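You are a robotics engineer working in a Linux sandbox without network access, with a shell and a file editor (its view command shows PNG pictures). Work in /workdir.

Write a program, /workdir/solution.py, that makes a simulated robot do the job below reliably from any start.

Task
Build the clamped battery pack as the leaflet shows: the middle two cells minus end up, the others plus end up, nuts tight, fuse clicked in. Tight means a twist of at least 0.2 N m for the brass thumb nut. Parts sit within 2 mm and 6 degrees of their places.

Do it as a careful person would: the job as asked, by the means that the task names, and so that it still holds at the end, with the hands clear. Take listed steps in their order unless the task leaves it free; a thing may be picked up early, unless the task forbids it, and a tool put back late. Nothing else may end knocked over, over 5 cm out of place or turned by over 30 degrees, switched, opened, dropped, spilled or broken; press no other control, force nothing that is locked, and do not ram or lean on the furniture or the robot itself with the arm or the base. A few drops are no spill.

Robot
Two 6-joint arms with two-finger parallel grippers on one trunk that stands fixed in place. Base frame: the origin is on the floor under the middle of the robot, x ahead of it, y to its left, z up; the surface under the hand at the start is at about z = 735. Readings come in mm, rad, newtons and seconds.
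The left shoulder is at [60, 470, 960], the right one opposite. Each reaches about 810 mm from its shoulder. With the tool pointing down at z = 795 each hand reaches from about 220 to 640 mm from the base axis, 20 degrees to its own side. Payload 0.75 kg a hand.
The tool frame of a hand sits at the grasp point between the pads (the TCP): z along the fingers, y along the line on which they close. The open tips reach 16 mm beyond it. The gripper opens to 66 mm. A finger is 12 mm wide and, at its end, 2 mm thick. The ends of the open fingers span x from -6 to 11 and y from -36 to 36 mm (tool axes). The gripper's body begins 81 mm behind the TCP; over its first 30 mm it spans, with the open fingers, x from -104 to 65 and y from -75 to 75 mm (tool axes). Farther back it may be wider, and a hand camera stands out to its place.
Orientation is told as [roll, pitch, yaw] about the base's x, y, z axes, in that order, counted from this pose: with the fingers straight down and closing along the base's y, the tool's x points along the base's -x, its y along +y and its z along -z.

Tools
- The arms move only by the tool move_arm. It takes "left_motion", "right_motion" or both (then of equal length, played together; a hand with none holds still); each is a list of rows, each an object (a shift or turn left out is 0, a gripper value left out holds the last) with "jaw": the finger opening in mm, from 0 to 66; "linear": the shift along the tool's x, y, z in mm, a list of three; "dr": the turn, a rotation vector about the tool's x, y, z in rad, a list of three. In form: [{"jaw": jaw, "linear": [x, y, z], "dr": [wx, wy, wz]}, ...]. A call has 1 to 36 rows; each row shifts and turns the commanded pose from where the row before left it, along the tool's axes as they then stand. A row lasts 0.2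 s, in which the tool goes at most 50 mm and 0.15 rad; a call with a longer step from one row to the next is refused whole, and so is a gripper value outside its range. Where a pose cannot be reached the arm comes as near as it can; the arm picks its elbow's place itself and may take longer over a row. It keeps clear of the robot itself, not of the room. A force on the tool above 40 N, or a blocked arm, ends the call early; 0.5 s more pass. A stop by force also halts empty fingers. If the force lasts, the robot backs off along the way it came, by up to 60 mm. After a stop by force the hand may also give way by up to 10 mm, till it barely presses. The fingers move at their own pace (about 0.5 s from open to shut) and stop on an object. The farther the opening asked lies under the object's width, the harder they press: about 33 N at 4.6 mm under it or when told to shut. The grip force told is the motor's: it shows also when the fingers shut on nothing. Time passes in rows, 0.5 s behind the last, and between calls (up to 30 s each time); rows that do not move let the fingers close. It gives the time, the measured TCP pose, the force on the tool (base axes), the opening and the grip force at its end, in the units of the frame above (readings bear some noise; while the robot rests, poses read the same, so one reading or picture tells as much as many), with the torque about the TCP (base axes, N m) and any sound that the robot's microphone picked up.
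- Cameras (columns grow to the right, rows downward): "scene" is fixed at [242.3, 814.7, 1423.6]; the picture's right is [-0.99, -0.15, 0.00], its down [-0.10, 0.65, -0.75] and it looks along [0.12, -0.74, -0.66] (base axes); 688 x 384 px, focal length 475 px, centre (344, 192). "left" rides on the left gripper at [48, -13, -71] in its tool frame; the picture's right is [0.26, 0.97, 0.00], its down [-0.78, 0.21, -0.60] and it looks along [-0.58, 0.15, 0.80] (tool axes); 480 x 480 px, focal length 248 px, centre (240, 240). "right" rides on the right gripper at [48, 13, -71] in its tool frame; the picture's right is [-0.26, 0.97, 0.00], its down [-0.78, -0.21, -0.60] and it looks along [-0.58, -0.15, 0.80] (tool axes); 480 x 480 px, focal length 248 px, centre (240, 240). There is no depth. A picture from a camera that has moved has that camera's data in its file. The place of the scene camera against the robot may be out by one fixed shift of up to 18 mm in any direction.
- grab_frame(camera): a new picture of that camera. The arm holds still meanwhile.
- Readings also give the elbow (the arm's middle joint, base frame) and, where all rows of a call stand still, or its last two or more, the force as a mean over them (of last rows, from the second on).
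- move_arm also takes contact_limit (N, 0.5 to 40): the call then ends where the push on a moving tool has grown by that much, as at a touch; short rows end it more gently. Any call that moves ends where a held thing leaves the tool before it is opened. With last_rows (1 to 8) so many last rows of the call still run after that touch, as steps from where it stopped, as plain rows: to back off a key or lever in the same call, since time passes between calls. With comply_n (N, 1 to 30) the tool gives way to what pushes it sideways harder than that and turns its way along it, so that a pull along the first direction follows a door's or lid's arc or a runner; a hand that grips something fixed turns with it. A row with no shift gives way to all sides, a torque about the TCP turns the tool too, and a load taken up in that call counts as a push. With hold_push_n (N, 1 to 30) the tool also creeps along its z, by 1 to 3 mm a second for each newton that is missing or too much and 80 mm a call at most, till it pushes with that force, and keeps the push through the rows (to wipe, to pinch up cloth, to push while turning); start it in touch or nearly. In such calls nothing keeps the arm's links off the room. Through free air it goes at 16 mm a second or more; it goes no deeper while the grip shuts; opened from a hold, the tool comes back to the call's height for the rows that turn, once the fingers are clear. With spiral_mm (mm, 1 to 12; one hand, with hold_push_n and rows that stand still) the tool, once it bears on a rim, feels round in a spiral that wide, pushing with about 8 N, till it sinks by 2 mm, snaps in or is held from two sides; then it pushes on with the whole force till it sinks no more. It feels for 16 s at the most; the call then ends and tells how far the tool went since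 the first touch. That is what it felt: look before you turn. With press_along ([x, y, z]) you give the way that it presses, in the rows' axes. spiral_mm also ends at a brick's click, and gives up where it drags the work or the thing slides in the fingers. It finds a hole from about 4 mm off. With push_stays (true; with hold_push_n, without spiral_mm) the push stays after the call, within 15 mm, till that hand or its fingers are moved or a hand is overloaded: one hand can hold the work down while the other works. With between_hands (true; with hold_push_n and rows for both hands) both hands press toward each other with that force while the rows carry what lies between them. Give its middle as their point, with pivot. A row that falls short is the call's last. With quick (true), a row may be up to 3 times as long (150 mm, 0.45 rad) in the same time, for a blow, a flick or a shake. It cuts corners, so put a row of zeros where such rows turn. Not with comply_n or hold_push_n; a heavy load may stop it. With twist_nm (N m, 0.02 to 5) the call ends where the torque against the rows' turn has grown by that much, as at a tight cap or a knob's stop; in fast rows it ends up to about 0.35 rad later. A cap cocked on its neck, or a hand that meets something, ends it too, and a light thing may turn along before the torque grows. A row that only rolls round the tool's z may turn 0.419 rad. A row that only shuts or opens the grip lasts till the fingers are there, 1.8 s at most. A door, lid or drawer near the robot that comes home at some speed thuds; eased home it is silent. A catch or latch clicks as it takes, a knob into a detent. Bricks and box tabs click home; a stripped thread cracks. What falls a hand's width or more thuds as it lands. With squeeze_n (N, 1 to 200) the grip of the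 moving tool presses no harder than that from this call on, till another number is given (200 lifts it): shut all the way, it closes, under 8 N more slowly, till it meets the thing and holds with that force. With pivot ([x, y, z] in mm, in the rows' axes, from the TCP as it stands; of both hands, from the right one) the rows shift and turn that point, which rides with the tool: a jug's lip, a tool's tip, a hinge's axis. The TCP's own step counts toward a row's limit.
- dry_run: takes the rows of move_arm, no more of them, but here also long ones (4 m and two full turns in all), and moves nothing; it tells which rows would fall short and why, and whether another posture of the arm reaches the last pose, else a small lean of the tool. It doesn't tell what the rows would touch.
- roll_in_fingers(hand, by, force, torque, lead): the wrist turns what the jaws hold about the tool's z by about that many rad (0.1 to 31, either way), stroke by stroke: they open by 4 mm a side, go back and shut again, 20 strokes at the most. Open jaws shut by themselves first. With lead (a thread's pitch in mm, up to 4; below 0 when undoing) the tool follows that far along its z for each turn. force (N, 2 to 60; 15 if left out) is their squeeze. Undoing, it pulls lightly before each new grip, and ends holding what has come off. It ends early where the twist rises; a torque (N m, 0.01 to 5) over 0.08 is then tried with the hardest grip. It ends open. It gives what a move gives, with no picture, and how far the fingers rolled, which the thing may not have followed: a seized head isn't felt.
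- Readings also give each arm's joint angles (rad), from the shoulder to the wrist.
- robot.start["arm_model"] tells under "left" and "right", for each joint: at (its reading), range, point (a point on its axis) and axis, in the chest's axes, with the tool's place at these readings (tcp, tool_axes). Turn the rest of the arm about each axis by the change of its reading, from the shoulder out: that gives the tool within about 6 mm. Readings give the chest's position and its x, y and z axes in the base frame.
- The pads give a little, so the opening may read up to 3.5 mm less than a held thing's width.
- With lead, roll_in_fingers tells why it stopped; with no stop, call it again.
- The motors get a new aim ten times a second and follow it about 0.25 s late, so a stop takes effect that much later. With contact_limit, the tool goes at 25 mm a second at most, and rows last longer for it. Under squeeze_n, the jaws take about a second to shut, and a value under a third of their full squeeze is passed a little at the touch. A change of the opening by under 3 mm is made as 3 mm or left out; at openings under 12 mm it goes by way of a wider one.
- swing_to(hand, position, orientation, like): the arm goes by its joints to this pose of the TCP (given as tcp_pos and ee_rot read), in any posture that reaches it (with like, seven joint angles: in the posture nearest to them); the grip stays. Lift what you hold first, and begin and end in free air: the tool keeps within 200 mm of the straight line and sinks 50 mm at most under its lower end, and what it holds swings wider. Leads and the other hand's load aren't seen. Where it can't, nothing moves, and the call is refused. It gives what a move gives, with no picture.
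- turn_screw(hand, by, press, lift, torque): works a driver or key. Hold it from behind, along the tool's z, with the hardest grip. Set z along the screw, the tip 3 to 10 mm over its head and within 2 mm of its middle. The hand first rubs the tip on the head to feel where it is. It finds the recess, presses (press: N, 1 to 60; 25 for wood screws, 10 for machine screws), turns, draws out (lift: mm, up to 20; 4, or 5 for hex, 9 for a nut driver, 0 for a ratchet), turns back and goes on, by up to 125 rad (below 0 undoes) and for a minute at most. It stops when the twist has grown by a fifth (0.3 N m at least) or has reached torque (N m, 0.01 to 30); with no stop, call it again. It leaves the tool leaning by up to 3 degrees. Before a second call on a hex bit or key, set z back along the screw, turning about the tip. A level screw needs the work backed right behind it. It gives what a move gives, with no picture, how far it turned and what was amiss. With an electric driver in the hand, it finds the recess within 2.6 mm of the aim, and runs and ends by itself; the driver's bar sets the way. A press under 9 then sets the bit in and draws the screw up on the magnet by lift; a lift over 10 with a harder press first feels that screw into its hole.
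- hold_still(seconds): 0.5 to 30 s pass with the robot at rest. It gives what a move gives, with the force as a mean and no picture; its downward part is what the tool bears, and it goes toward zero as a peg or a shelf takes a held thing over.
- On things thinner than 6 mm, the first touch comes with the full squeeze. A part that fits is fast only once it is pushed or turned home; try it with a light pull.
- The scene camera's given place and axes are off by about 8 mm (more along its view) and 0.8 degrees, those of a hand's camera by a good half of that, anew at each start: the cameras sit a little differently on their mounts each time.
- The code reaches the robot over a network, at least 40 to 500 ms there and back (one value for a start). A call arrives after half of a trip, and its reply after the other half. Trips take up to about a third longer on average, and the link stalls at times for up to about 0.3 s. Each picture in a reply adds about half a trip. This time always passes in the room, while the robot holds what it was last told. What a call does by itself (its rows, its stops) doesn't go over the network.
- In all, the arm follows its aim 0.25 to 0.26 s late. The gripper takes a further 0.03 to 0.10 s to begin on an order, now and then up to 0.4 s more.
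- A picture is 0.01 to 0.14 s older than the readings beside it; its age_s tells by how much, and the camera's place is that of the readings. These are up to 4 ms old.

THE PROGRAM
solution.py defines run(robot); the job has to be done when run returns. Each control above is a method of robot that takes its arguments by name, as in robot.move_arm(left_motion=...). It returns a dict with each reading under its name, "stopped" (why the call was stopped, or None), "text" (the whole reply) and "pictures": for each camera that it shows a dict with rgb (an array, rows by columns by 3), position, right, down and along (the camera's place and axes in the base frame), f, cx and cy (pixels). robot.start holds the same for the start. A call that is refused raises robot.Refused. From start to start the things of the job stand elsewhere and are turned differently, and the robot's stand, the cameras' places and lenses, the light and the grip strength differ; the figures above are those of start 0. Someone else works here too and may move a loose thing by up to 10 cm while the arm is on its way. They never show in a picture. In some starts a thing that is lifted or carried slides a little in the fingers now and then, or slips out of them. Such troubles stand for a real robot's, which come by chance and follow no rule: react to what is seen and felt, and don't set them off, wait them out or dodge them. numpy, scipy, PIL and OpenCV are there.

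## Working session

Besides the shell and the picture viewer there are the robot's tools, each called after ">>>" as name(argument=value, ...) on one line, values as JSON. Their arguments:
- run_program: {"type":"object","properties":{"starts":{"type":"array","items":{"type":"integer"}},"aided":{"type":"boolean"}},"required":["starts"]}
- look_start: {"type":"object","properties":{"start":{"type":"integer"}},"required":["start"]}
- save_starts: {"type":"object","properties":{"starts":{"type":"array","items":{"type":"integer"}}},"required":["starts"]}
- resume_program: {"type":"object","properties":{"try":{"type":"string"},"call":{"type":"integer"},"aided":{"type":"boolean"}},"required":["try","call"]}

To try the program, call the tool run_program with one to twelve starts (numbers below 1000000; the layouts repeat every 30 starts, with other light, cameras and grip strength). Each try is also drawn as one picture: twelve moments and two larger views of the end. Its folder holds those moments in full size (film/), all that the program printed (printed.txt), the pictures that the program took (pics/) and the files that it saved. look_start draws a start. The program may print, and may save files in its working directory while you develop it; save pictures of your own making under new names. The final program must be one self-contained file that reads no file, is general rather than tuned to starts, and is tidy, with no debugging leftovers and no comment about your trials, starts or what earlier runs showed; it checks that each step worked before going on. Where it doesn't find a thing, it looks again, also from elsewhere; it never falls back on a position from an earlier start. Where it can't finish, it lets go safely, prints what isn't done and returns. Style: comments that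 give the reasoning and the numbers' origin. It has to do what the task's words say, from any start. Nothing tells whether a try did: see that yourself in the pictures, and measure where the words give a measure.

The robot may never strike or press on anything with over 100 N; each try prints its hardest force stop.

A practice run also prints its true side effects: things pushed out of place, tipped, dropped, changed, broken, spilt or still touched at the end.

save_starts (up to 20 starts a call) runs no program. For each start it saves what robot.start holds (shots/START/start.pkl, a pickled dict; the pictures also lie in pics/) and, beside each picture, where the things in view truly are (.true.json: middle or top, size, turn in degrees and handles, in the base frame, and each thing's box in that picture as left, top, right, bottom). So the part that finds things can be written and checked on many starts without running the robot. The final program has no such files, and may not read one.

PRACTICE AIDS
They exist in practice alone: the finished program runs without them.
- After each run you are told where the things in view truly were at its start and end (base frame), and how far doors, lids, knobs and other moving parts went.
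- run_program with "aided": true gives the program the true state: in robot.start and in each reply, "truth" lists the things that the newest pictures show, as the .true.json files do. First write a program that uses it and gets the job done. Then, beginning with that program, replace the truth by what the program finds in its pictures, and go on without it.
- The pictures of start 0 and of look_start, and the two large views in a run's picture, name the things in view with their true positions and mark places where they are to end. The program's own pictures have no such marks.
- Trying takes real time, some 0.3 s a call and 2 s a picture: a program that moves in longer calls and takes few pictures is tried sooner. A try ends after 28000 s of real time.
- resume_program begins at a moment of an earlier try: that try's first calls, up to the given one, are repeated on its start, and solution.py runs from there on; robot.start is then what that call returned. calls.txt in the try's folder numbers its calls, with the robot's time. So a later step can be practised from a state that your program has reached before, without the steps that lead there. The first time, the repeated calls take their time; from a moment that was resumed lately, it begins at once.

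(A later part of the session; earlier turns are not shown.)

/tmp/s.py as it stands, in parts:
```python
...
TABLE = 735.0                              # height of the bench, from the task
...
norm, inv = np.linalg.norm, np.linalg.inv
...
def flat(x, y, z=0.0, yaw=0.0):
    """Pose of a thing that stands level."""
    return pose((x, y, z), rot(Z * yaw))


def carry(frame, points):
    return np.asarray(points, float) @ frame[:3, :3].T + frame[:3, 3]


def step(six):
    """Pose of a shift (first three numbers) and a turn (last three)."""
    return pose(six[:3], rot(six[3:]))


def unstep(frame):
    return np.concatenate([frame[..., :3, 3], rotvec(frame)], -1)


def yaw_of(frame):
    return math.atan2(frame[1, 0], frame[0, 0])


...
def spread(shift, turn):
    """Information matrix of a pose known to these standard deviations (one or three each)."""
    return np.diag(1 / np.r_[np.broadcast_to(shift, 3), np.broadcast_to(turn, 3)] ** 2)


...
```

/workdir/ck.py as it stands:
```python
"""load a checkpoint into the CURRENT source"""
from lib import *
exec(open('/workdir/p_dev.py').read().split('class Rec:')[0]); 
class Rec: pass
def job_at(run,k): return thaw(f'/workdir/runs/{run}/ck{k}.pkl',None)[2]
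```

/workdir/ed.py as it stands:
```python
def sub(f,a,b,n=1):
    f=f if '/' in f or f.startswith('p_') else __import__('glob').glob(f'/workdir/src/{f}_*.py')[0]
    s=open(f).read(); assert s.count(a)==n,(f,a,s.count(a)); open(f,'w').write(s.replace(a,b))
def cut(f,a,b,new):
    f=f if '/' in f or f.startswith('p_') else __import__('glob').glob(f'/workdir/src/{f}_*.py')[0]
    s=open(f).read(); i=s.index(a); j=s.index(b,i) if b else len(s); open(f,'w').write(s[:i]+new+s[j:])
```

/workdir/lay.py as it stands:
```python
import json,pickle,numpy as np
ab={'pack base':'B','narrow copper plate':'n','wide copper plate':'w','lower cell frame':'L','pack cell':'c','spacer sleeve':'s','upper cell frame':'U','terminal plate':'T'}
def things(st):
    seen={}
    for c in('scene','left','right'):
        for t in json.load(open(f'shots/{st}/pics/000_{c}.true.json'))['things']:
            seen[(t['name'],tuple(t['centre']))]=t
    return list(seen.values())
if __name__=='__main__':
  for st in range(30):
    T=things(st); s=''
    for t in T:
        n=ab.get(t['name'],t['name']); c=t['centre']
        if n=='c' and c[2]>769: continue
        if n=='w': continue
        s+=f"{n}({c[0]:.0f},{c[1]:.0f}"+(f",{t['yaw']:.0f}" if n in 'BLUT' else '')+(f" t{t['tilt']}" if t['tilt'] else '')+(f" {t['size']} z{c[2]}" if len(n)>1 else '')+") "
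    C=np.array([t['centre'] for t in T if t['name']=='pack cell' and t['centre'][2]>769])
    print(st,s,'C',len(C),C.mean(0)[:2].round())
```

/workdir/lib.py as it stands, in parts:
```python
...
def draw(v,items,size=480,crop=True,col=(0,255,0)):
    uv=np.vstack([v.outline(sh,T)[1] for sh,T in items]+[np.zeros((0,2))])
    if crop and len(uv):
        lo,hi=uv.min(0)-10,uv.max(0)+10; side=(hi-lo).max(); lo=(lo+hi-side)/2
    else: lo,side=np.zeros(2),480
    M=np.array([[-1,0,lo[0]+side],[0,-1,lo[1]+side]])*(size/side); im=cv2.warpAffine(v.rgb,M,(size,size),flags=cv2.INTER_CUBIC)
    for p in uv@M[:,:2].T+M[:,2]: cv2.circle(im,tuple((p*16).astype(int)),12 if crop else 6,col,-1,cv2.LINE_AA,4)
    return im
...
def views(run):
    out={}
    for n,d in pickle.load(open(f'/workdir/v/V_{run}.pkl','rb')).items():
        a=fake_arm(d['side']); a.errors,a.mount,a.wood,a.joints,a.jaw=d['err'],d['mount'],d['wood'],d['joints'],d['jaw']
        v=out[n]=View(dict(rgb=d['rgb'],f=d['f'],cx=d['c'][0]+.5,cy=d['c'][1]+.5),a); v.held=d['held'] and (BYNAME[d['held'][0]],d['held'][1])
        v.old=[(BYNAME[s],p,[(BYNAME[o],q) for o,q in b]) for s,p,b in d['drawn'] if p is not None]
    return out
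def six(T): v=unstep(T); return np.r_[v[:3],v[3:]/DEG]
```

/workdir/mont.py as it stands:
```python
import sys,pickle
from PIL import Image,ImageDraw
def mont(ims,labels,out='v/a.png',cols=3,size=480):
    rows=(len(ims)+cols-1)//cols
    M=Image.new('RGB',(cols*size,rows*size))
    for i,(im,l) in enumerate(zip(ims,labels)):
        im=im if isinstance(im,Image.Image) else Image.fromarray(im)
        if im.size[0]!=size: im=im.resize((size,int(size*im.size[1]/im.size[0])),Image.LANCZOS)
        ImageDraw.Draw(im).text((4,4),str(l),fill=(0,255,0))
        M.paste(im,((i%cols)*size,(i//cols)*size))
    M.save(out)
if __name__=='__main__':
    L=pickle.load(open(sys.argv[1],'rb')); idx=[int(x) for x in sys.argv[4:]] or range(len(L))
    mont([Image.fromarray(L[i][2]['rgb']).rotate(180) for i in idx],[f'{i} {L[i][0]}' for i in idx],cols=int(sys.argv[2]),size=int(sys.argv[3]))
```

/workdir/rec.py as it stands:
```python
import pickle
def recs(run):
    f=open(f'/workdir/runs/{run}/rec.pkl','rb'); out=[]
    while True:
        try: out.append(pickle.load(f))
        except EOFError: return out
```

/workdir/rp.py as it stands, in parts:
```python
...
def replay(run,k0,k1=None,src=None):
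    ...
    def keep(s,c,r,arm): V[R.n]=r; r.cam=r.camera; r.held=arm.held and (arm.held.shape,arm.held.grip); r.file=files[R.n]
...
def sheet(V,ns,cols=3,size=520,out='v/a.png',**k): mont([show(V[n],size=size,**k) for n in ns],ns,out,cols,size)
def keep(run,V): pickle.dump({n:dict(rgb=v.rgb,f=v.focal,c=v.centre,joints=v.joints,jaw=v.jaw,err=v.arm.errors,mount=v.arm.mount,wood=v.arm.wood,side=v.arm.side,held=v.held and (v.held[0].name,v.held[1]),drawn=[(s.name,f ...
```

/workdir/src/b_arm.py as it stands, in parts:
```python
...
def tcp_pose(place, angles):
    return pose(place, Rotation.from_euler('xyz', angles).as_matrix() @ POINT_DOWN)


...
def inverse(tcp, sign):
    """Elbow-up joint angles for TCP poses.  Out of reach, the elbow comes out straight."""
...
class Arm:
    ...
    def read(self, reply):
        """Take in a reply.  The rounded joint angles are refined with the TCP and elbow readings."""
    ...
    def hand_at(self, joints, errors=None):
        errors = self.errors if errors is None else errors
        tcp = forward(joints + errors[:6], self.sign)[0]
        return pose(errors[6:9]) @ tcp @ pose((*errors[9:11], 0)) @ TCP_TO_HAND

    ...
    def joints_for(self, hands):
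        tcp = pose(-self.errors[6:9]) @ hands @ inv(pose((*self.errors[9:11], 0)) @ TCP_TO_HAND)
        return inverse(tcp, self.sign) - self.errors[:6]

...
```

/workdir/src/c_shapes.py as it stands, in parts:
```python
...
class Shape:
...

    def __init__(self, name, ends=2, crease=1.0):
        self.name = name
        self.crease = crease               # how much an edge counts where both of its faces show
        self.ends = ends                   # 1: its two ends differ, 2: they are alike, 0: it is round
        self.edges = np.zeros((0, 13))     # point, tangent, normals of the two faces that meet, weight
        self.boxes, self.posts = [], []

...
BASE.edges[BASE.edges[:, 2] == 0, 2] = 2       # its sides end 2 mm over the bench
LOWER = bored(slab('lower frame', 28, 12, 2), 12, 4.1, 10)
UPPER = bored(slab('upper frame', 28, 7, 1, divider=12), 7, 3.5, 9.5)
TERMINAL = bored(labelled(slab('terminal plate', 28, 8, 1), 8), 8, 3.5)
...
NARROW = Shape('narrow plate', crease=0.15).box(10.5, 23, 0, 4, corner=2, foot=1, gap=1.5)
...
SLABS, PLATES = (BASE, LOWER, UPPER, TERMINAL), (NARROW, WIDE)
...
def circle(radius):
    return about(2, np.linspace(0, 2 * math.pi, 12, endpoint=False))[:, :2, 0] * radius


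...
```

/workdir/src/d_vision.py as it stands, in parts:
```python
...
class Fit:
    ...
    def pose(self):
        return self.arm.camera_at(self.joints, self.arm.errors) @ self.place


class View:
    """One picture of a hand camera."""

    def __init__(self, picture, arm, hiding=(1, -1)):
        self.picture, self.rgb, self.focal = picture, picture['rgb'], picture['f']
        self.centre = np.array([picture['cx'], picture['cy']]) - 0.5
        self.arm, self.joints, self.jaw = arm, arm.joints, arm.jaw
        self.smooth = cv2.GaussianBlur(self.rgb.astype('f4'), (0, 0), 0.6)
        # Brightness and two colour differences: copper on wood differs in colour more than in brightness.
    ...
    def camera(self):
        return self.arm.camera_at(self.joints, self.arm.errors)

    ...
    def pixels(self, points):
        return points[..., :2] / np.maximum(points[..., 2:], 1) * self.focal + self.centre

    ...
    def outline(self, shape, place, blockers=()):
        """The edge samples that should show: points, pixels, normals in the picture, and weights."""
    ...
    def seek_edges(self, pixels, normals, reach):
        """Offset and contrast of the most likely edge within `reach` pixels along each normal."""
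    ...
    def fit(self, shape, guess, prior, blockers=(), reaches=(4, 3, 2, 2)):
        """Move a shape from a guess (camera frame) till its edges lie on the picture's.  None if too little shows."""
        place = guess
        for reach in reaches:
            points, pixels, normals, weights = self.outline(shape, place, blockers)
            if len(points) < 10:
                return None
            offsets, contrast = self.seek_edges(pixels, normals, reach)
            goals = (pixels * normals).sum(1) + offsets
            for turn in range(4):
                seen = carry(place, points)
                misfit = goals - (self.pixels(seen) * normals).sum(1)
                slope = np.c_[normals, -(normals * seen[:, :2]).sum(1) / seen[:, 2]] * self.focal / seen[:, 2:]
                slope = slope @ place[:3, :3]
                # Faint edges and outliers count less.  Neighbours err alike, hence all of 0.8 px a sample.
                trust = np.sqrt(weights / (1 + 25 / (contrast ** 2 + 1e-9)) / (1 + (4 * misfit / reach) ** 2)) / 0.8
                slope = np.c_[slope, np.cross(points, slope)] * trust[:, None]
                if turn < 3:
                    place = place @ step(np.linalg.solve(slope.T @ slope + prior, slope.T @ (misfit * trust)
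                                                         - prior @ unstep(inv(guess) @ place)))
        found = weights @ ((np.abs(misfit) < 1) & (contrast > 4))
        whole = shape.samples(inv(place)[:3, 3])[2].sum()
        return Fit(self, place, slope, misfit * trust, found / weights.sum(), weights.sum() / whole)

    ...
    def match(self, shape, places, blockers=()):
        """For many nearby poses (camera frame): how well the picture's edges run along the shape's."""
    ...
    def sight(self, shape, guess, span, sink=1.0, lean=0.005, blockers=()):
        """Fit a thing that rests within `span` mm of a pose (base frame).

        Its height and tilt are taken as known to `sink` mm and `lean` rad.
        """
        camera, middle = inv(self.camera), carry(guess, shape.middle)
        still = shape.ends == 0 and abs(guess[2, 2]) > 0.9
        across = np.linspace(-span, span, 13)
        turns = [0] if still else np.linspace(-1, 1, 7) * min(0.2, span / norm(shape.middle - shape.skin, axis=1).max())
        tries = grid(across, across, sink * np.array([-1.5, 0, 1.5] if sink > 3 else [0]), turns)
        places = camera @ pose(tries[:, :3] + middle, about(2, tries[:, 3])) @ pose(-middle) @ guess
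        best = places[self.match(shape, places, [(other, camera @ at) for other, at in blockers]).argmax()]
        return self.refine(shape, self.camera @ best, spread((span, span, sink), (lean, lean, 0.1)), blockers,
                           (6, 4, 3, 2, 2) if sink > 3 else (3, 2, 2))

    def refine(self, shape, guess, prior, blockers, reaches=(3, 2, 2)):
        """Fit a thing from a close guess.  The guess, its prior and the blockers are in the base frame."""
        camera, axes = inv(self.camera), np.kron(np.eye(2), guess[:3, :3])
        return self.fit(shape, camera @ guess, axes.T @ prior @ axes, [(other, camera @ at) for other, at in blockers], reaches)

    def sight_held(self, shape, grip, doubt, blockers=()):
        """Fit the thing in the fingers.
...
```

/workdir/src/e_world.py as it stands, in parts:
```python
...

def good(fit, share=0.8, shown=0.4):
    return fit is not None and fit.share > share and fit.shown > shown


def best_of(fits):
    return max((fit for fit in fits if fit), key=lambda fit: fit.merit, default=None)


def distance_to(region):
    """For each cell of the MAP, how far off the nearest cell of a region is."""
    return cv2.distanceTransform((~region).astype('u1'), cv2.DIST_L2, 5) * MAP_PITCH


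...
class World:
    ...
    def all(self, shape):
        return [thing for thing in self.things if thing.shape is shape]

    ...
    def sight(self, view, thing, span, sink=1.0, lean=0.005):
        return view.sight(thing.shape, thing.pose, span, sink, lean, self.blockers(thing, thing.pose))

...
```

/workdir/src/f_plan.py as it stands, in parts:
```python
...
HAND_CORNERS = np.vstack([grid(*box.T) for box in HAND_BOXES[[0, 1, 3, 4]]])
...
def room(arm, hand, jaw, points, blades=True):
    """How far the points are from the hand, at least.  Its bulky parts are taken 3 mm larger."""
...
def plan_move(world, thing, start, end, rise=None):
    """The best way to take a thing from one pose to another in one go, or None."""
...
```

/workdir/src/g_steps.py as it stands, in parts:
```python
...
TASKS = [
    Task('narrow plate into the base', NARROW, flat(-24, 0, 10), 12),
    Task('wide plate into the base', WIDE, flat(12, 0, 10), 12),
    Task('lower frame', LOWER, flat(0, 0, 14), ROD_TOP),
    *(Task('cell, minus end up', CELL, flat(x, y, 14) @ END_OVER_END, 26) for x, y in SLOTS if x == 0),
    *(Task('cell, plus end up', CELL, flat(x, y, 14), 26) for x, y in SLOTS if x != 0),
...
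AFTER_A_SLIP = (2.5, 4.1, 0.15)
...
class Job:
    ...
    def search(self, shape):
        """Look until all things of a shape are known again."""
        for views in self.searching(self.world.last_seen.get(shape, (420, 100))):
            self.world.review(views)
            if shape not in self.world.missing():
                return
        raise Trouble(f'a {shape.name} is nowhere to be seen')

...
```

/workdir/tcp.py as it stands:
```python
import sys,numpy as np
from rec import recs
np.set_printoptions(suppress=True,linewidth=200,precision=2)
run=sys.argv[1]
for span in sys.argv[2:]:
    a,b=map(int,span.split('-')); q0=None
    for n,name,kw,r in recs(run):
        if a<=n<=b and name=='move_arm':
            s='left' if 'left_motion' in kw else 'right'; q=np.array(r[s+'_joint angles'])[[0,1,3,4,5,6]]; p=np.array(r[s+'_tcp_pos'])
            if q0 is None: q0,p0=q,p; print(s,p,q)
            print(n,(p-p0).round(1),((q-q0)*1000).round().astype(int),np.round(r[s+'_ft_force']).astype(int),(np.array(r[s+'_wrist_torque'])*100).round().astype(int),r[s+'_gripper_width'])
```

View /workdir/v/a.png

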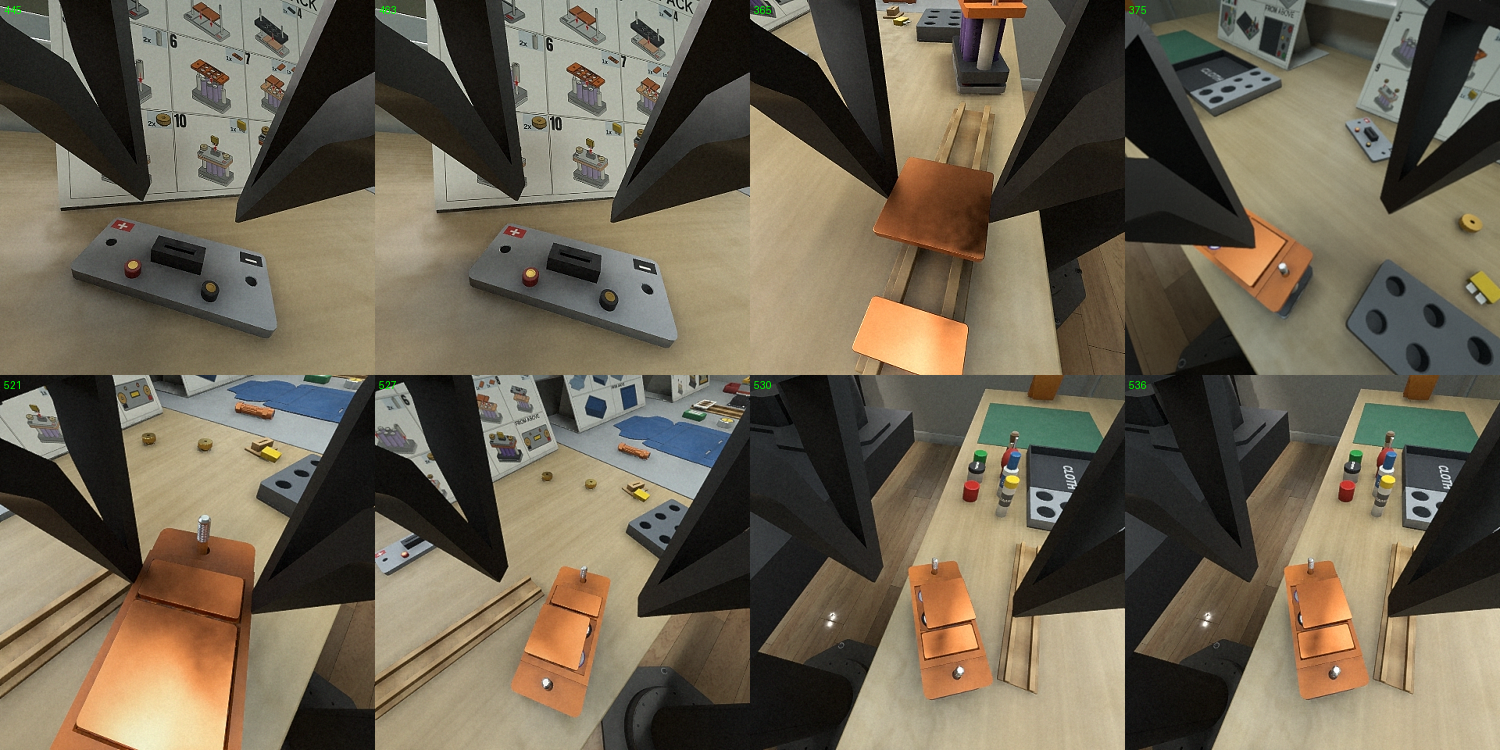

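```bash
cd /workdir && export OMP_NUM_THREADS=1 OPENBLAS_NUM_THREADS=1; python3 - <<'E'
from lay import things
for st in (5,3,8):
  print([(t['name'],t['centre'],t.get('size'),t.get('yaw')) for t in things(st) if not any(w in t['name'] for w in('pack','plate','frame','sleeve','nut'))])
E
python3 tcp.py 018_start5 435-440; ls runs/018_start5/film; grep -n '^ 44[01] ' runs/018_start5/log.txt; python3 - <<'E'
from ck import *
job=job_at('018_start5',14); w=job.world; t=w.all(TERMINAL)[0]
m=plan_move(w,t,t.pose,job.pack@TASKS[14].seat,TASKS[14].gate+30); h=t.pose@m.grip; print(m.cost,h.round(2),m.arm.joints_for(h)); print(carry(h,HAND_CORNERS*(1,m.arm.sign,1))[[8,9,10,11,12,13,14,15,0,1,2,3,4,5,6,7,16,17,18,19]].round()); print(room(m.arm,h,44,w.relief))
R=w.relief; 
for y in(-60,0,60,120,180): s=R[np.abs(R[:,1]-y)<4.1]; s=s[s[:,0]>590]; print(y,s[:10,[0,2]].astype(int).tolist())
E
```

```text
[]
[]
[]
left [581.4  61.7 820.9] [ 0.68  0.97  0.87 -0.06  0.81  0.26]
435 [0. 0. 0.] [0 0 0 0 0 0] [-4  2 -1] [ -8 -13  -2] 43.8
437 [ 18.6  -7.8 -42.9] [ -11  190 -233    7   52  -16] [-14  11   2] [ -8 -17  -3] 43.8
438 [ 17.3  -6.8 -44. ] [ -11  176 -202    7   31  -13] [-13  12   1] [ -8 -16  -1] 43.8
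439 [ 18.   -5.7 -45.4] [ -12  175 -192   12   21  -14] [-14  10   2] [ -7 -14   3] 43.8
440 [ 17.6  -4.9 -45.1] [ -14  169 -183   11   18  -14] [-14  10   2] [ -9 -17   1] 43.8
00_0s.png
01_30s.png
02_67s.png
03_123s.png
04_192s.png
05_245s.png
06_338s.png
07_418s.png
08_574s.png
09_712s.png
10_929s.png
11_1024s.png
358: 440    917   land False 4 [0.6,-2.2,10.5] F [-14.,10.2,1.5]
359: 441    918   grip 0.00 0.00
3.36198875658043 [[ -0.8    0.45   0.39 600.91]
 [  0.4    0.9   -0.2   57.32]
 [ -0.44   0.    -0.9  747.65]
 [  0.     0.     0.     1.  ]] [ 0.66623263  1.17073345  0.66119324 -0.06616763  0.8520423   0.24231218]
[[515.  72. 827.]
 [524.  68. 807.]
 [525.  92. 827.]
 [534.  87. 807.]
 [498.  81. 818.]
 [506.  77. 798.]
 [507. 101. 818.]
 [516.  96. 798.]
 [546.  -1. 866.]
 [559.  -8. 837.]
 [615. 136. 866.]
 [627. 130. 837.]
 [512.  16. 847.]
 [524.  10. 819.]
 [580. 154. 847.]
 [593. 147. 819.]
 [622.  24. 930.]
 [640.  15. 888.]
 [640.  61. 930.]
 [658.  52. 888.]]
30.0
-60 [[696, 751], [696, 744], [704, 783], [704, 776], [712, 814], [712, 808], [720, 846], [720, 840], [728, 875], [728, 872]]
0 [[696, 765], [704, 795], [712, 827], [720, 859], [728, 891], [736, 923], [744, 955], [752, 987]]
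60 [[688, 759], [688, 765], [696, 791], [696, 795], [704, 823], [704, 827], [712, 855], [712, 859], [720, 887], [720, 891]]
120 [[680, 758], [688, 787], [696, 819], [704, 851], [712, 875], [720, 879], [728, 882], [736, 887], [744, 887], [752, 890]]
180 []
```

```bash
cd /workdir && export OMP_NUM_THREADS=1 OPENBLAS_NUM_THREADS=1; python3 - <<'E'
from rec import recs
import glob,os,re,numpy as np
for d in sorted(glob.glob('runs/018*')+glob.glob('runs/032*')+glob.glob('runs/017*')):
    run=os.path.basename(d); best=[]
    for n,name,kw,r in recs(run):
        if name=='move_arm':
            for s in('left','right'):
                if s+'_motion' in kw:
                    q=r[s+'_joint angles']; m=re.search(s+r" joints allow a turn about the tool's z of: (\[[^\]]*\])",r['text']); best.append((q[1],q[3],n,s[0],m and m.group(1)))
    print(run,sorted(best)[-2:])
for n,name,kw,r in recs('018_start5'):
    if 435<=n<=440 and name=='move_arm': print(n,r['left_joint angles'],[l for l in r['text'].split('\n') if not re.match(r'(left_|right_|chest|t:)',l)])
print(recs('018_start5')[0][3]['arm_model']['left'].keys() if 0 else [ (j['range']) for j in list(recs('018_start5'))[0][3]['arm_model']['left']['joints']])
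E
```

```text
017_start11 [(1.058, 0.667, 157, 'l', '[2.618, -3.316]'), (1.059, 0.661, 158, 'l', '[2.618, -3.316]')]
017_start7 [(0.995, 0.887, 317, 'l', '[3.142, -2.793]'), (0.995, 0.888, 318, 'l', '[3.142, -2.793]')]
018_start1 [(1.185, 0.663, 420, 'l', '[2.269, -3.665]'), (1.192, 0.653, 421, 'l', '[2.269, -3.665]')]
018_start2 [(1.124, 0.588, 199, 'l', '[2.443, -3.491]'), (1.126, 0.471, 54, 'l', '[3.316, -2.793]')]
018_start3 [(1.127, 0.775, 498, 'l', '[2.793, -3.142]'), (1.133, 0.763, 499, 'l', '[2.793, -3.142]')]
018_start4 [(1.159, 0.691, 451, 'l', '[3.316, -2.618]'), (1.162, 0.682, 452, 'l', '[3.316, -2.618]')]
018_start5 [(1.168, 0.565, 303, 'r', '[2.967, -2.967]'), (1.168, 0.565, 304, 'r', '[2.967, -2.967]')]
018_start6 [(1.145, 0.691, 431, 'l', '[1.92, -4.189]'), (1.154, 0.674, 428, 'l', '[1.92, -4.189]')]
032_start0 [(1.148, 0.681, 96, 'r', '[3.491, -2.443]'), (1.15, 0.677, 97, 'r', '[3.491, -2.443]')]
032_start1 [(1.216, 0.801, 222, 'r', '[4.887, -1.047]'), (1.218, 0.81, 179, 'r', '[4.887, -1.047]')]
032_start3 [(1.213, 0.539, 215, 'r', '[2.793, -3.142]'), (1.213, 0.539, 235, 'r', '[2.793, -3.142]')]
032_start4 [(1.234, 0.602, 247, 'r', '[3.665, -2.269]'), (1.234, 0.604, 214, 'r', '[0.0, 0.0]')]
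032_start7 [(1.166, 0.576, 67, 'l', '[1.92, -4.014]'), (1.175, 0.555, 68, 'l', '[1.92, -4.014]')]
032_start8 [(1.14, 0.71, 101, 'r', '[3.84, -2.094]'), (1.14, 0.712, 100, 'r', '[3.84, -2.094]')]
435 [0.679, 0.972, 0.0, 0.874, -0.063, 0.815, 0.257] ["left joints allow a turn about the tool's z of: [3.316, -2.793]"]
437 [0.668, 1.162, 0.0, 0.641, -0.056, 0.867, 0.241] ["left joints allow a turn about the tool's z of: [3.316, -2.793]"]
438 [0.668, 1.148, 0.0, 0.672, -0.056, 0.846, 0.244] ["left joints allow a turn about the tool's z of: [3.316, -2.793]"]
439 [0.667, 1.147, 0.0, 0.682, -0.051, 0.836, 0.243] ["left joints allow a turn about the tool's z of: [3.316, -2.793]"]
440 [0.665, 1.141, 0.0, 0.691, -0.052, 0.833, 0.243] ["left joints allow a turn about the tool's z of: [3.316, -2.793]"]Traceback (most recent call last):
  File "<stdin>", line 13, in <module>
KeyError: 'joints'
```

```bash
cd /workdir && export OMP_NUM_THREADS=1 OPENBLAS_NUM_THREADS=1; python3 - <<'E' 2>&1 | head -30
from lib import *
from rec import recs
c=None
for n,name,kw,r in recs('018_start5'):
    if name=='swing_to' and kw['hand']=='left': c=tcp_pose(kw['position'],kw['orientation']); last=n
    if name=='move_arm' and 'left_motion' in kw and c is not None:
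        for row in kw['left_motion']: c=c@step(np.r_[row.get('linear',[0,0,0]),row.get('dr',[0,0,0])])
        if n in(360,361,364,365,367,368,369,370,371,372,400,420,430,434,435,437,438,439,440): q=np.array(r['left_joint angles'])[[0,1,3,4,5,6]]; print(n,last,((q-inverse(c,1))*1000).round(),(r['left_tcp_pos']-c[:3,3]).round(1),r['stopped'] and r['stopped'][:30])
E
```

```text
360 1 [ 2.  7.  1.  4. -8. -1.] [-0.7 -0.2 -2. ] None
361 1 [ 6.  5.  0. -6. -7. 16.] [-0.9 -0.4 -1.4] None
364 1 [  2.  36.  16.  -4. -14.   7.] [ -7.9   6.6 -14.5] None
368 1 [  1.  43.  15.  -3. -13.   5.] [ -1.8   3.7 -26.7] stopped in row 4 (left hand): 
369 1 [ 16.  10.  28. -12. -18.  20.] [ -4.   -1.4 -10.7] None
420 1 [ 2. 36.  5. -2. -4.  6.] [ -2.6   4.  -18.6] None
435 1 [  6.  43.  25. -16. -15.  13.] [ -7.9   4.9 -36.8] None
437 1 [  1.  27.  28. -16. -12.   8.] [ -6.7   6.5 -27.4] None
438 1 [  2.  23.  33. -15. -17.  10.] [ -7.1   6.  -26.8] None
439 1 [  2.  26.  32. -10. -19.  10.] [ -6.2   6.1 -27.2] None
440 1 [  1.  23.  32. -11. -17.  10.] [ -6.4   6.2 -26. ] None
```

```bash
cd /workdir && export OMP_NUM_THREADS=1 OPENBLAS_NUM_THREADS=1; grep -A12 'STEP 11' runs/018_start1/log.txt | cut -c1-140; python3 - <<'E' 2>&1 | tail -4
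from lay import things
print(things(5)[0]); print(things(5)[-1])
from rp import *
G,job,V=replay('018_start1',11); ns=[n for n in V if 420<n<460][:6]; print(ns); sheet(V,ns,cols=3,size=400,which=['lower frame'],crop=0)
E
```

```text
 415    882 STEP 11 upper frame
 415    882  pick upper frame [577.3,49.8,739.5] left cost 2.96 w 56.00 lean 26 to [337.5,-44.,807.7]
 420    900   land True 2 [-0.,-0.4,0.1] F [-14.,10.5,2.]
 421    901   grip 0.00 55.20
 422    901   held True uppe:0.88/0.89 [-1.1,0.1,0.8,-0.1,0.1,-0.2]
 423    903   picked True uppe:0.88/0.89 [-0.,-1.,0.1]
 424    903   held True uppe:0.88/0.89 [-0.1,0.,0.1,0.,-0.1,0.]
 424    903   vantage [0.,0.,0.]
 426    910   held True uppe:0.85/0.90 [0.1,-0.1,-0.1,0.1,-0.2,0.]
 426    910   pack False uppe:0.85/0.90 lowe:None [-0.,0.,0.,-0.,0.,0.]
 426    910   miss [-0.2,-1.3,58.9]
 426    910  RECOVER upper frame the pack is not where it was
 426    910  set_down [421.,68.,735.] -67
{'name': 'terminal plate', 'centre': [600.0, 54.0, 744.0], 'size': [124.0, 56.0, 19.0], 'yaw': 63.0, 'tilt': 0, 'foot_top_z': [735.0, 754.0]}
Trouble: the pack is not where it was.
426  RECOVER upper frame the pack is not where it was
[422, 424, 426, 428, 433, 436]
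```

View /workdir/v/a.png

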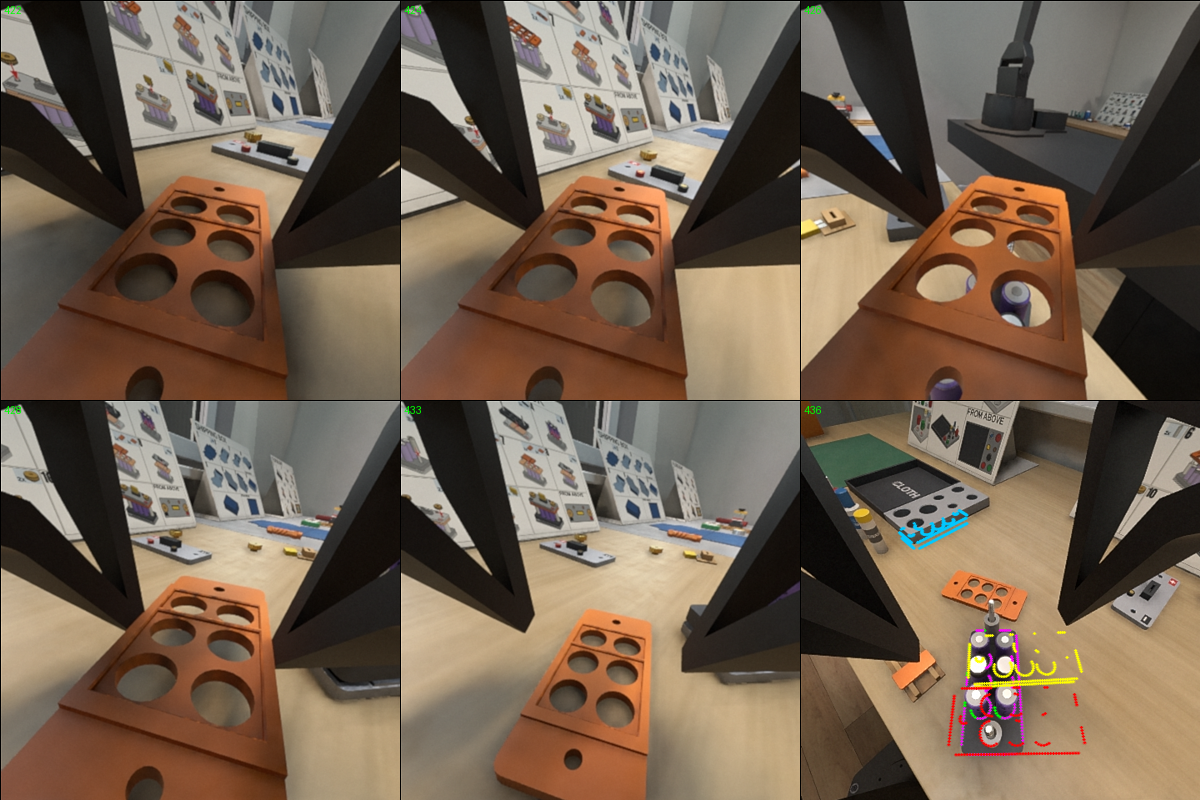

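```bash
cd /workdir && export OMP_NUM_THREADS=1 OPENBLAS_NUM_THREADS=1; python3 - <<'E'
from ed import *
# vision
cut('e',"def good(fit","def distance_to","")
sub('d',"class View:",'''def good(fit, share=0.8, shown=0.4):
    return fit is not None and fit.share > share and fit.shown > shown


def best_of(fits):
    return max((fit for fit in fits if fit), key=lambda fit: fit.merit, default=None)


class View:''')
cut('d',"        best = places[self.match(shape, places, [(other, camera","    def refine",'''        scores, fits = self.match(shape, places, [(other, camera @ at) for other, at in blockers]), []
        # From close by the steps span several pixels, and the best of them may put an edge on its neighbour.
        for _ in range(4 if norm(carry(camera, middle)) < 200 else 1):
            best = scores.argmax()
            fits.append(self.refine(shape, self.camera @ places[best], spread((span, span, sink), (lean, lean, 0.1)),
                                    blockers, (6, 4, 3, 2, 2) if sink > 3 else (3, 2, 2)))
            if good(fits[-1], 0.93, 0):
                break
            scores[norm(tries[:, :2] - tries[best, :2], axis=1) < span / 5] = -1
        return best_of(fits)

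''')
sub('d',"found = weights @ ((np.abs(misfit) < 1) & (contrast > 4))","found = weights @ ((np.abs(misfit) < 1) & (contrast > shape.faint))")
sub('c',"ends=2, crease=1.0):","ends=2, crease=1.0, faint=4):")
sub('c',"""both of its faces show
""","""both of its faces show
        self.faint = faint                 # the least contrast that makes an edge, in grey levels a pixel
""")
E
cat > m37.py <<'E'
from lib import *
np.random.seed(0)
for key in('018_start1_105','018_start1_113','018_start2_66','018_start6_390','018_start3_373','018_start5_395'):
    v=list(views(key).values())[0]; d=list(pickle.load(open(f'v/V_{key}.pkl','rb')).values())[0]['drawn'][0]; at=v.camera@d[1]; eye=v.camera[:3,3]; s=key
    for z in(0,12):
        p=eye+(at[:3,3]-eye)*(TABLE+z-eye[2])/(at[2,3]-eye[2]); 
        for faint in(4,9):
            NARROW.faint=faint; R=[v.sight(NARROW,flat(*(p+np.r_[np.random.uniform(-4,4,2),0]),yaw_of(at)),8,1.5) for _ in range(6)]
            s+=f' | z{z} f{faint} '+' '.join('%d'%(100*f.share) for f in R)
        f=best_of(R); P,uv,n,W=v.outline(NARROW,f.place); c=v.seek_edges(uv,n,2)[1]; s+=' c'+str(np.percentile(c[W>.5],[10,50,90]).astype(int))+' z%.1f'%(f.pose[2,3]-TABLE)
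    print(s)
E
python3 m37.py
```

```text
018_start1_105 | z0 f4 81 81 81 81 81 81 | z0 f9 81 81 81 81 81 81 c[ 1 31 37] z4.5 | z12 f4 81 76 72 81 74 71 | z12 f9 81 70 70 70 70 70 c[ 1 28 36] z7.1
018_start1_113 | z0 f4 84 84 84 84 84 84 | z0 f9 81 81 81 81 81 81 c[ 1 32 40] z4.8 | z12 f4 81 81 81 81 81 68 | z12 f9 68 81 81 81 81 81 c[ 3 27 40] z6.9
018_start2_66 | z0 f4 84 84 84 84 84 84 | z0 f9 81 81 81 81 81 81 c[ 2 27 41] z2.5 | z12 f4 88 87 88 88 88 88 | z12 f9 88 87 88 87 87 88 c[16 27 38] z11.1
018_start6_390 | z0 f4 81 81 81 81 81 81 | z0 f9 81 81 81 81 81 81 c[ 1 23 40] z3.0 | z12 f4 80 81 80 80 79 79 | z12 f9 80 80 79 80 81 80 c[16 22 34] z11.4
018_start3_373 | z0 f4 93 93 94 94 96 96 | z0 f9 81 81 81 81 80 81 c[ 5 27 42] z3.9 | z12 f4 98 98 98 98 98 98 | z12 f9 98 98 98 99 98 98 c[18 29 41] z12.3
018_start5_395 | z0 f4 54 53 44 48 54 44 | z0 f9 42 43 43 51 51 43 c[ 1  7 29] z-1.3 | z12 f4 42 43 55 43 42 43 | z12 f9 42 42 42 42 50 50 c[ 1  5 30] z10.8
```

```bash
cd /workdir && export OMP_NUM_THREADS=1 OPENBLAS_NUM_THREADS=1; cat > m38.py <<'E'
from lib import *
ims=[];N=[]
for key in('018_start1_105','018_start2_66','018_start6_390','018_start3_373'):
    v=list(views(key).values())[0]; d=list(pickle.load(open(f'v/V_{key}.pkl','rb')).values())[0]['drawn'][0]; at=v.camera@d[1]; eye=v.camera[:3,3]
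    p=eye+(at[:3,3]-eye)*(TABLE+12-eye[2])/(at[2,3]-eye[2]); NARROW.faint=9
    for lean in(.005,.05):
        f=best_of([v.sight(NARROW,flat(*p,yaw_of(at)+a),8,1.5,lean) for a in np.linspace(-.2,.2,9)]); print(key,lean,round(f.share,2),(unstep(inv(flat(*p,yaw_of(at)))@f.pose)*[1,1,1,57,57,57]).round(1))
        ims.append(draw(v,[(NARROW,f.place)],380)); N.append(key[4:]+str(lean))
mont(ims,N,'v/a.png',4,380)
E
python3 m38.py
```

```text
018_start1_105 0.005 0.72 [ 0.5 -0.1 -0.9 -0.  -0.   0.1]
018_start1_105 0.05 0.95 [ 0.1 -0.1 -1.2 -0.7 -9.   0.3]
018_start2_66 0.005 0.89 [-0.8  0.  -0.8  0.   0.1  0. ]
018_start2_66 0.05 0.95 [-0.4  0.1 -1.1  0.6 10.7  0.3]
018_start6_390 0.005 0.82 [-0.7  0.1 -0.5  0.   0.  -0.4]
018_start6_390 0.05 0.95 [-0.1  0.1 -1.4  2.1  9.2  0.5]
018_start3_373 0.005 0.99 [ 0.7  1.7  0.3 -0.  -0.1  0. ]
018_start3_373 0.05 0.99 [ 0.8  1.7  0.4 -0.6 -1.3  0.2]
```

View /workdir/v/a.png

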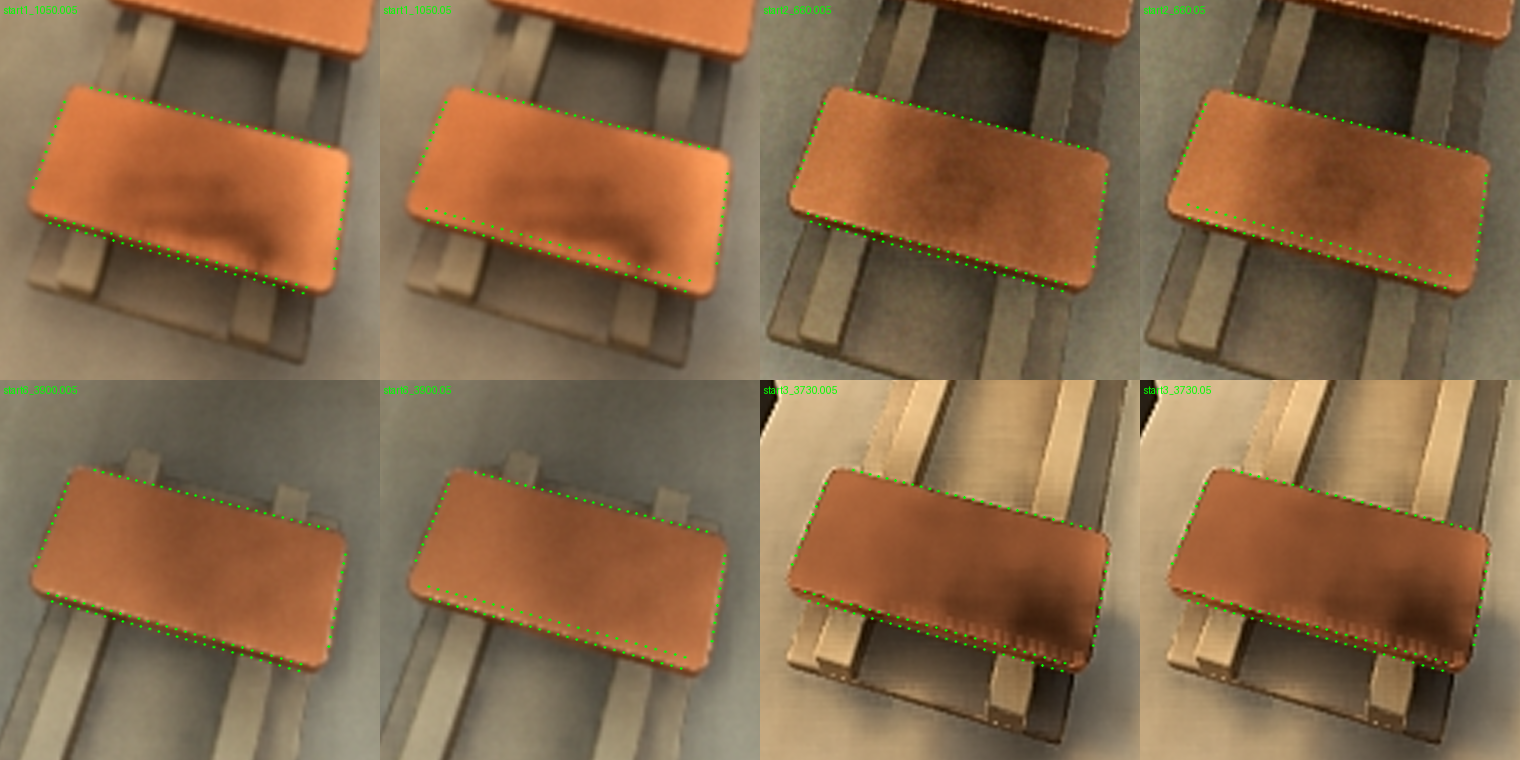

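```bash
cd /workdir && export OMP_NUM_THREADS=1 OPENBLAS_NUM_THREADS=1; cat > m39.py <<'E'
from rp import *
for run,ks in(('018_start1',(0,1)),('018_start2',(0,1)),('018_start4',(0,1)),('018_start6',(12,13)),('018_start5',(0,1))):
    G,job,V=replay(run,ks[0],ks[1]+1); V={n:v for n,v in V.items() if any('plate' in d[0].name and 'term' not in d[0].name for d in getattr(v,'drawn',[])) or v.held}; keep('pl'+run[-1],V)
E
python3 m39.py >/dev/null 2>&1; sed -n 70,90p lib.py; cat > m40.py <<'E'
from lib import *
from lay import things
print([t['size'] for t in things(5) if 'copper' in t['name']])
ims=[];N=[]
for k in '12465':
    V=views('pl'+k); D=pickle.load(open(f'v/V_pl{k}.pkl','rb')); c=0
    for n,v in V.items():
        if D[n]['held'] and D[n]['held'][0]=='narrow plate' and c<2:
            c+=1; T=inv(v.camera)@v.arm.hand_at(v.joints)@D[n]['held'][1]; eye=inv(T)[:3,3]; s=np.sign(eye[0])
            uv=v.pixels(carry(T,[[10.5*s,0,4],[10.5*s,0,0],[-10.5*s,0,4]])); m=v.pixels(carry(T,[10.5*s,12,2])); lo=m-30
            M=np.array([[-1,0,lo[0]+60],[0,-1,lo[1]+60]])*5.; im=cv2.warpAffine(v.rgb,M,(300,300),flags=cv2.INTER_CUBIC)
            for p in v.outline(NARROW,T)[1]@M[:,:2].T+M[:,2]: cv2.circle(im,tuple((p*16).astype(int)),16,(0,255,0),-1,cv2.LINE_AA,4)
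            ims.append(im); N.append(f'{k}:{n}')
mont(ims,N,'v/a.png',5,300)
E
python3 m40.py
```

```text
        a=fake_arm(d['side']); a.errors,a.mount,a.wood,a.joints,a.jaw=d['err'],d['mount'],d['wood'],d['joints'],d['jaw']
        v=out[n]=View(dict(rgb=d['rgb'],f=d['f'],cx=d['c'][0]+.5,cy=d['c'][1]+.5),a); v.held=d['held'] and (BYNAME[d['held'][0]],d['held'][1])
        v.old=[(BYNAME[s],p,[(BYNAME[o],q) for o,q in b]) for s,p,b in d['drawn'] if p is not None]
    return out
def six(T): v=unstep(T); return np.r_[v[:3],v[3:]/DEG]
[[21.0, 46.0, 4.0], [45.0, 46.0, 4.0], [45.0, 46.0, 4.0], [21.0, 46.0, 4.0]]
```

View /workdir/v/a.png

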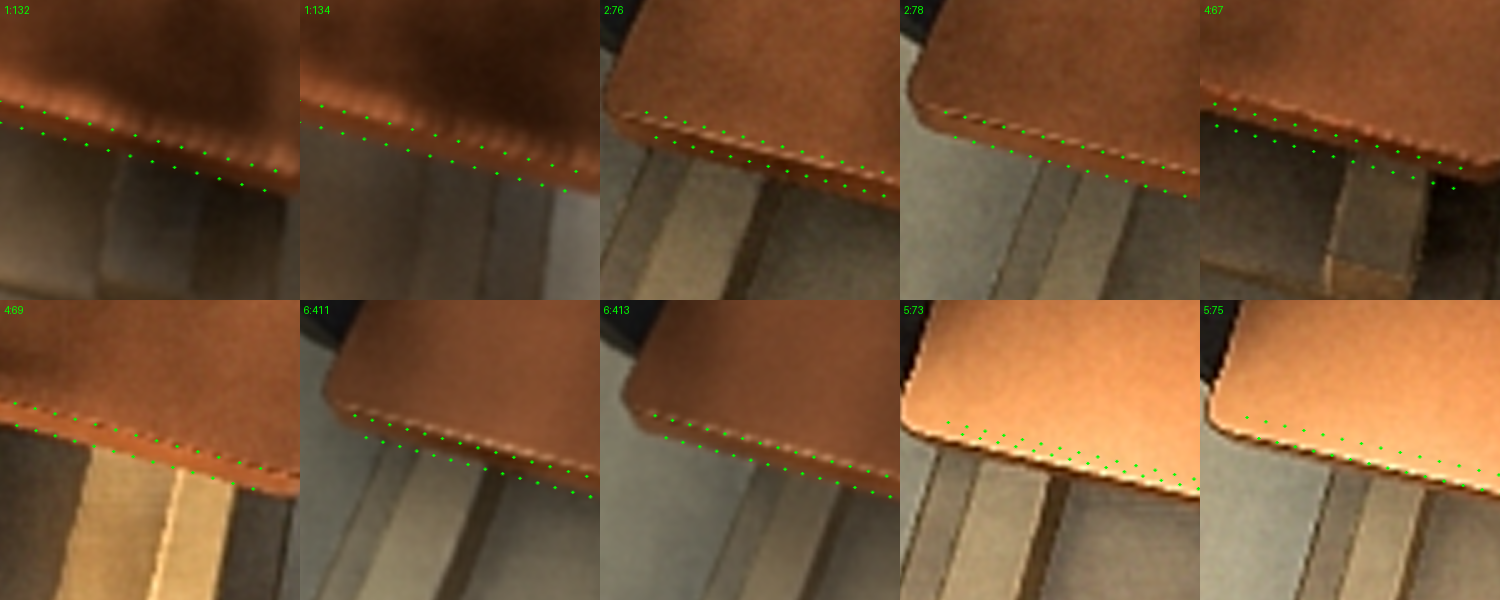

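```bash
cd /workdir && export OMP_NUM_THREADS=1 OPENBLAS_NUM_THREADS=1; python3 - <<'E'
from ed import *
sub('d',"contrast > shape.faint","contrast > 4")
sub('c',"ends=2, crease=1.0, faint=4):","ends=2, crease=1.0):")
sub('c',"""        self.faint = faint                 # the least contrast that makes an edge, in grey levels a pixel
""","")
E
cat > m41.py <<'E'
from lib import *
def hue(v,kb,kr,clip):
    red,blue,bright=v.tint; return np.dstack([kb*bright,kr*np.minimum(red,clip),0*red]).astype('f4')
ALL={k:views('pl'+k) for k in '12465'}
H={key:list(views(key).values())[0] for key in('018_start1_105','018_start1_113','018_start2_66','018_start6_390','018_start3_373')}
import lib
oi=View.__init__; CFG=[None]
def init(s,*a,**k):
    oi(s,*a,**k)
    if CFG[0]: s.image=hue(s,*CFG[0])
View.__init__=init
for cfg in(None,(20,150,.22),(15,150,.3),(25,120,.3),(12,100,.4),(20,100,1)):
    CFG[0]=cfg; s=''
    for key,v0 in H.items():
        v0.arm.joints=v0.joints; v=View(v0.picture,v0.arm); d=list(pickle.load(open(f'v/V_{key}.pkl','rb')).values())[0]['drawn'][0]; at=v.camera@d[1]; eye=v.camera[:3,3]
        p=eye+(at[:3,3]-eye)*(TABLE+12-eye[2])/(at[2,3]-eye[2]); f=v.sight(NARROW,flat(*p,yaw_of(at)),8,1.5); s+=' %d/z%.1f'%(100*f.share,f.pose[2,3]-TABLE)
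    print(cfg,s); out=[]
    for k,V in ALL.items():
        for sh in PLATES:
            R=[]; g0=None
            for n,v in V.items():
                if v.held and v.held[0] is sh:
                    if g0 is None: g0=pose(v.held[1][:3,3],np.round(v.held[1][:3,:3]))
                    if len(R)<7: f=v.sight_held(sh,g0,AFTER_A_SLIP); R.append(np.r_[six(inv(v.arm.hand)@f.pose@inv(g0))[4],(inv(v.arm.hand)@f.pose)[[0,2],3],f.share])
            R=np.array(R); out.append(np.r_[np.abs(R[:,0]).mean(),R[:,1:3].std(0),R[:,3].mean(),R[:,3].min()])
    out=np.array(out); print('   tilt',out[:,0].round(1),'\n   sx',out[:,1].round(2),'sz',out[:,2].mean().round(2),'share',out[:,3].mean().round(2),out[:,4].min().round(2))
E
python3 m41.py
```

```text
None  73/z7.1 81/z6.8 87/z11.2 80/z11.5 98/z12.3
   tilt [ 1.7  1.3  1.3  0.4  3.9  0.7  2.4  1.6 11.2  0.3] 
   sx [0.39 0.68 0.06 0.65 0.93 0.34 0.35 0.65 0.33 0.2 ] sz 0.51 share 0.91 0.63
(20, 150, 0.22)  94/z13.4 94/z13.6 93/z15.3 98/z15.4 89/z13.2
   tilt [ 3.3  0.7  2.8  5.5  7.6  1.5  3.9  0.6 17.5  5.3] 
   sx [0.42 0.23 0.28 0.92 0.74 0.28 0.45 0.46 0.24 0.86] sz 1.33 share 0.82 0.51
(15, 150, 0.3)  88/z14.4 90/z14.4 100/z14.3 98/z14.2 95/z12.6
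   tilt [ 3.7  0.8  3.5  4.8  5.6  0.9  3.2  1.5 16.1  5.2] 
   sx [0.23 0.27 0.21 1.03 0.84 0.29 0.25 0.23 0.44 0.9 ] sz 1.42 share 0.81 0.52
(25, 120, 0.3)  90/z14.3 93/z14.3 99/z14.3 99/z14.1 98/z12.6
   tilt [ 2.4  0.7  1.7  5.   6.5  1.1  2.7  0.9 16.5  5.2] 
   sx [0.37 0.21 0.35 1.02 0.81 0.26 0.47 0.3  0.1  0.89] sz 1.35 share 0.85 0.52
(12, 100, 0.4)  96/z13.8 93/z13.8 100/z13.9 97/z13.2 94/z12.4
   tilt [ 3.5  1.2  3.9  4.8  4.7  0.9  4.3  1.4 15.6  5.7] 
   sx [0.4  0.26 0.25 1.04 0.86 0.32 0.29 0.26 0.45 0.82] sz 1.46 share 0.8 0.49
(20, 100, 1)  99/z13.7 98/z13.7 100/z13.7 99/z13.1 99/z12.3
   tilt [ 1.8  0.7  1.9  4.7  5.1  0.9  2.8  1.7 15.   5.7] 
   sx [0.37 0.22 0.23 1.08 0.86 0.3  0.22 0.3  0.18 0.81] sz 1.42 share 0.84 0.54
```

```bash
cd /workdir && export OMP_NUM_THREADS=1 OPENBLAS_NUM_THREADS=1; python3 - <<'E'
s=open('m41.py').read()
s=s.replace("    red,blue,bright=v.tint; return np.dstack([kb*bright,kr*np.minimum(red,clip),0*red]).astype('f4')","    r,g,b=np.moveaxis(v.smooth,-1,0); return np.dstack([kb*v.image[...,0],kb*v.image[...,1],kr*(r-g)/(r+g+clip)]).astype('f4')")
s=s.replace("for cfg in(None,(20,150,.22),(15,150,.3),(25,120,.3),(12,100,.4),(20,100,1)):","for cfg in((1,200,20),(.5,200,20),(.5,300,60),(.3,300,60),(.3,200,20)):")
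open('m42.py','w').write(s)
E
python3 m42.py
```

```text
(1, 200, 20)  77/z7.2 71/z11.4 99/z11.2 97/z11.9 99/z12.3
   tilt [ 1.4  0.9  1.1  0.4  3.6  0.9  1.   1.3 11.7  0.3] 
   sx [0.35 0.31 0.11 0.13 0.88 0.35 0.14 0.52 0.38 0.18] sz 0.41 share 0.91 0.61
(0.5, 200, 20)  99/z12.3 98/z12.4 100/z12.6 100/z12.5 99/z12.4
   tilt [ 1.1  0.7  1.9  5.4  3.8  0.8  1.9  0.6 11.5  6.1] 
   sx [0.33 0.15 0.31 0.08 0.88 0.19 0.37 0.12 0.41 0.69] sz 1.19 share 0.87 0.49
(0.5, 300, 60)  95/z12.7 99/z12.7 100/z12.8 99/z12.4 99/z12.3
   tilt [ 1.3  0.7  1.7  5.4  4.1  0.7  2.2  0.6 14.1  6.2] 
   sx [0.3  0.18 0.22 0.09 0.98 0.19 0.2  0.13 0.35 0.6 ] sz 1.13 share 0.87 0.47
(0.3, 300, 60)  97/z13.3 97/z13.3 99/z13.2 99/z12.7 99/z12.3
   tilt [ 1.7  1.   2.5  4.8  4.4  0.9  2.9  1.5 13.8  6.5] 
   sx [0.32 0.26 0.09 1.   0.95 0.3  0.13 0.64 0.12 0.56] sz 1.38 share 0.84 0.5
(0.3, 200, 20)  99/z13.3 100/z13.2 100/z13.4 99/z12.7 99/z12.4
   tilt [ 1.4  1.1  2.9  6.   5.3  1.1  2.9  1.9 14.1  5.3] 
   sx [0.31 0.24 0.12 0.8  0.86 0.33 0.23 0.35 0.52 0.89] sz 1.39 share 0.84 0.46
```

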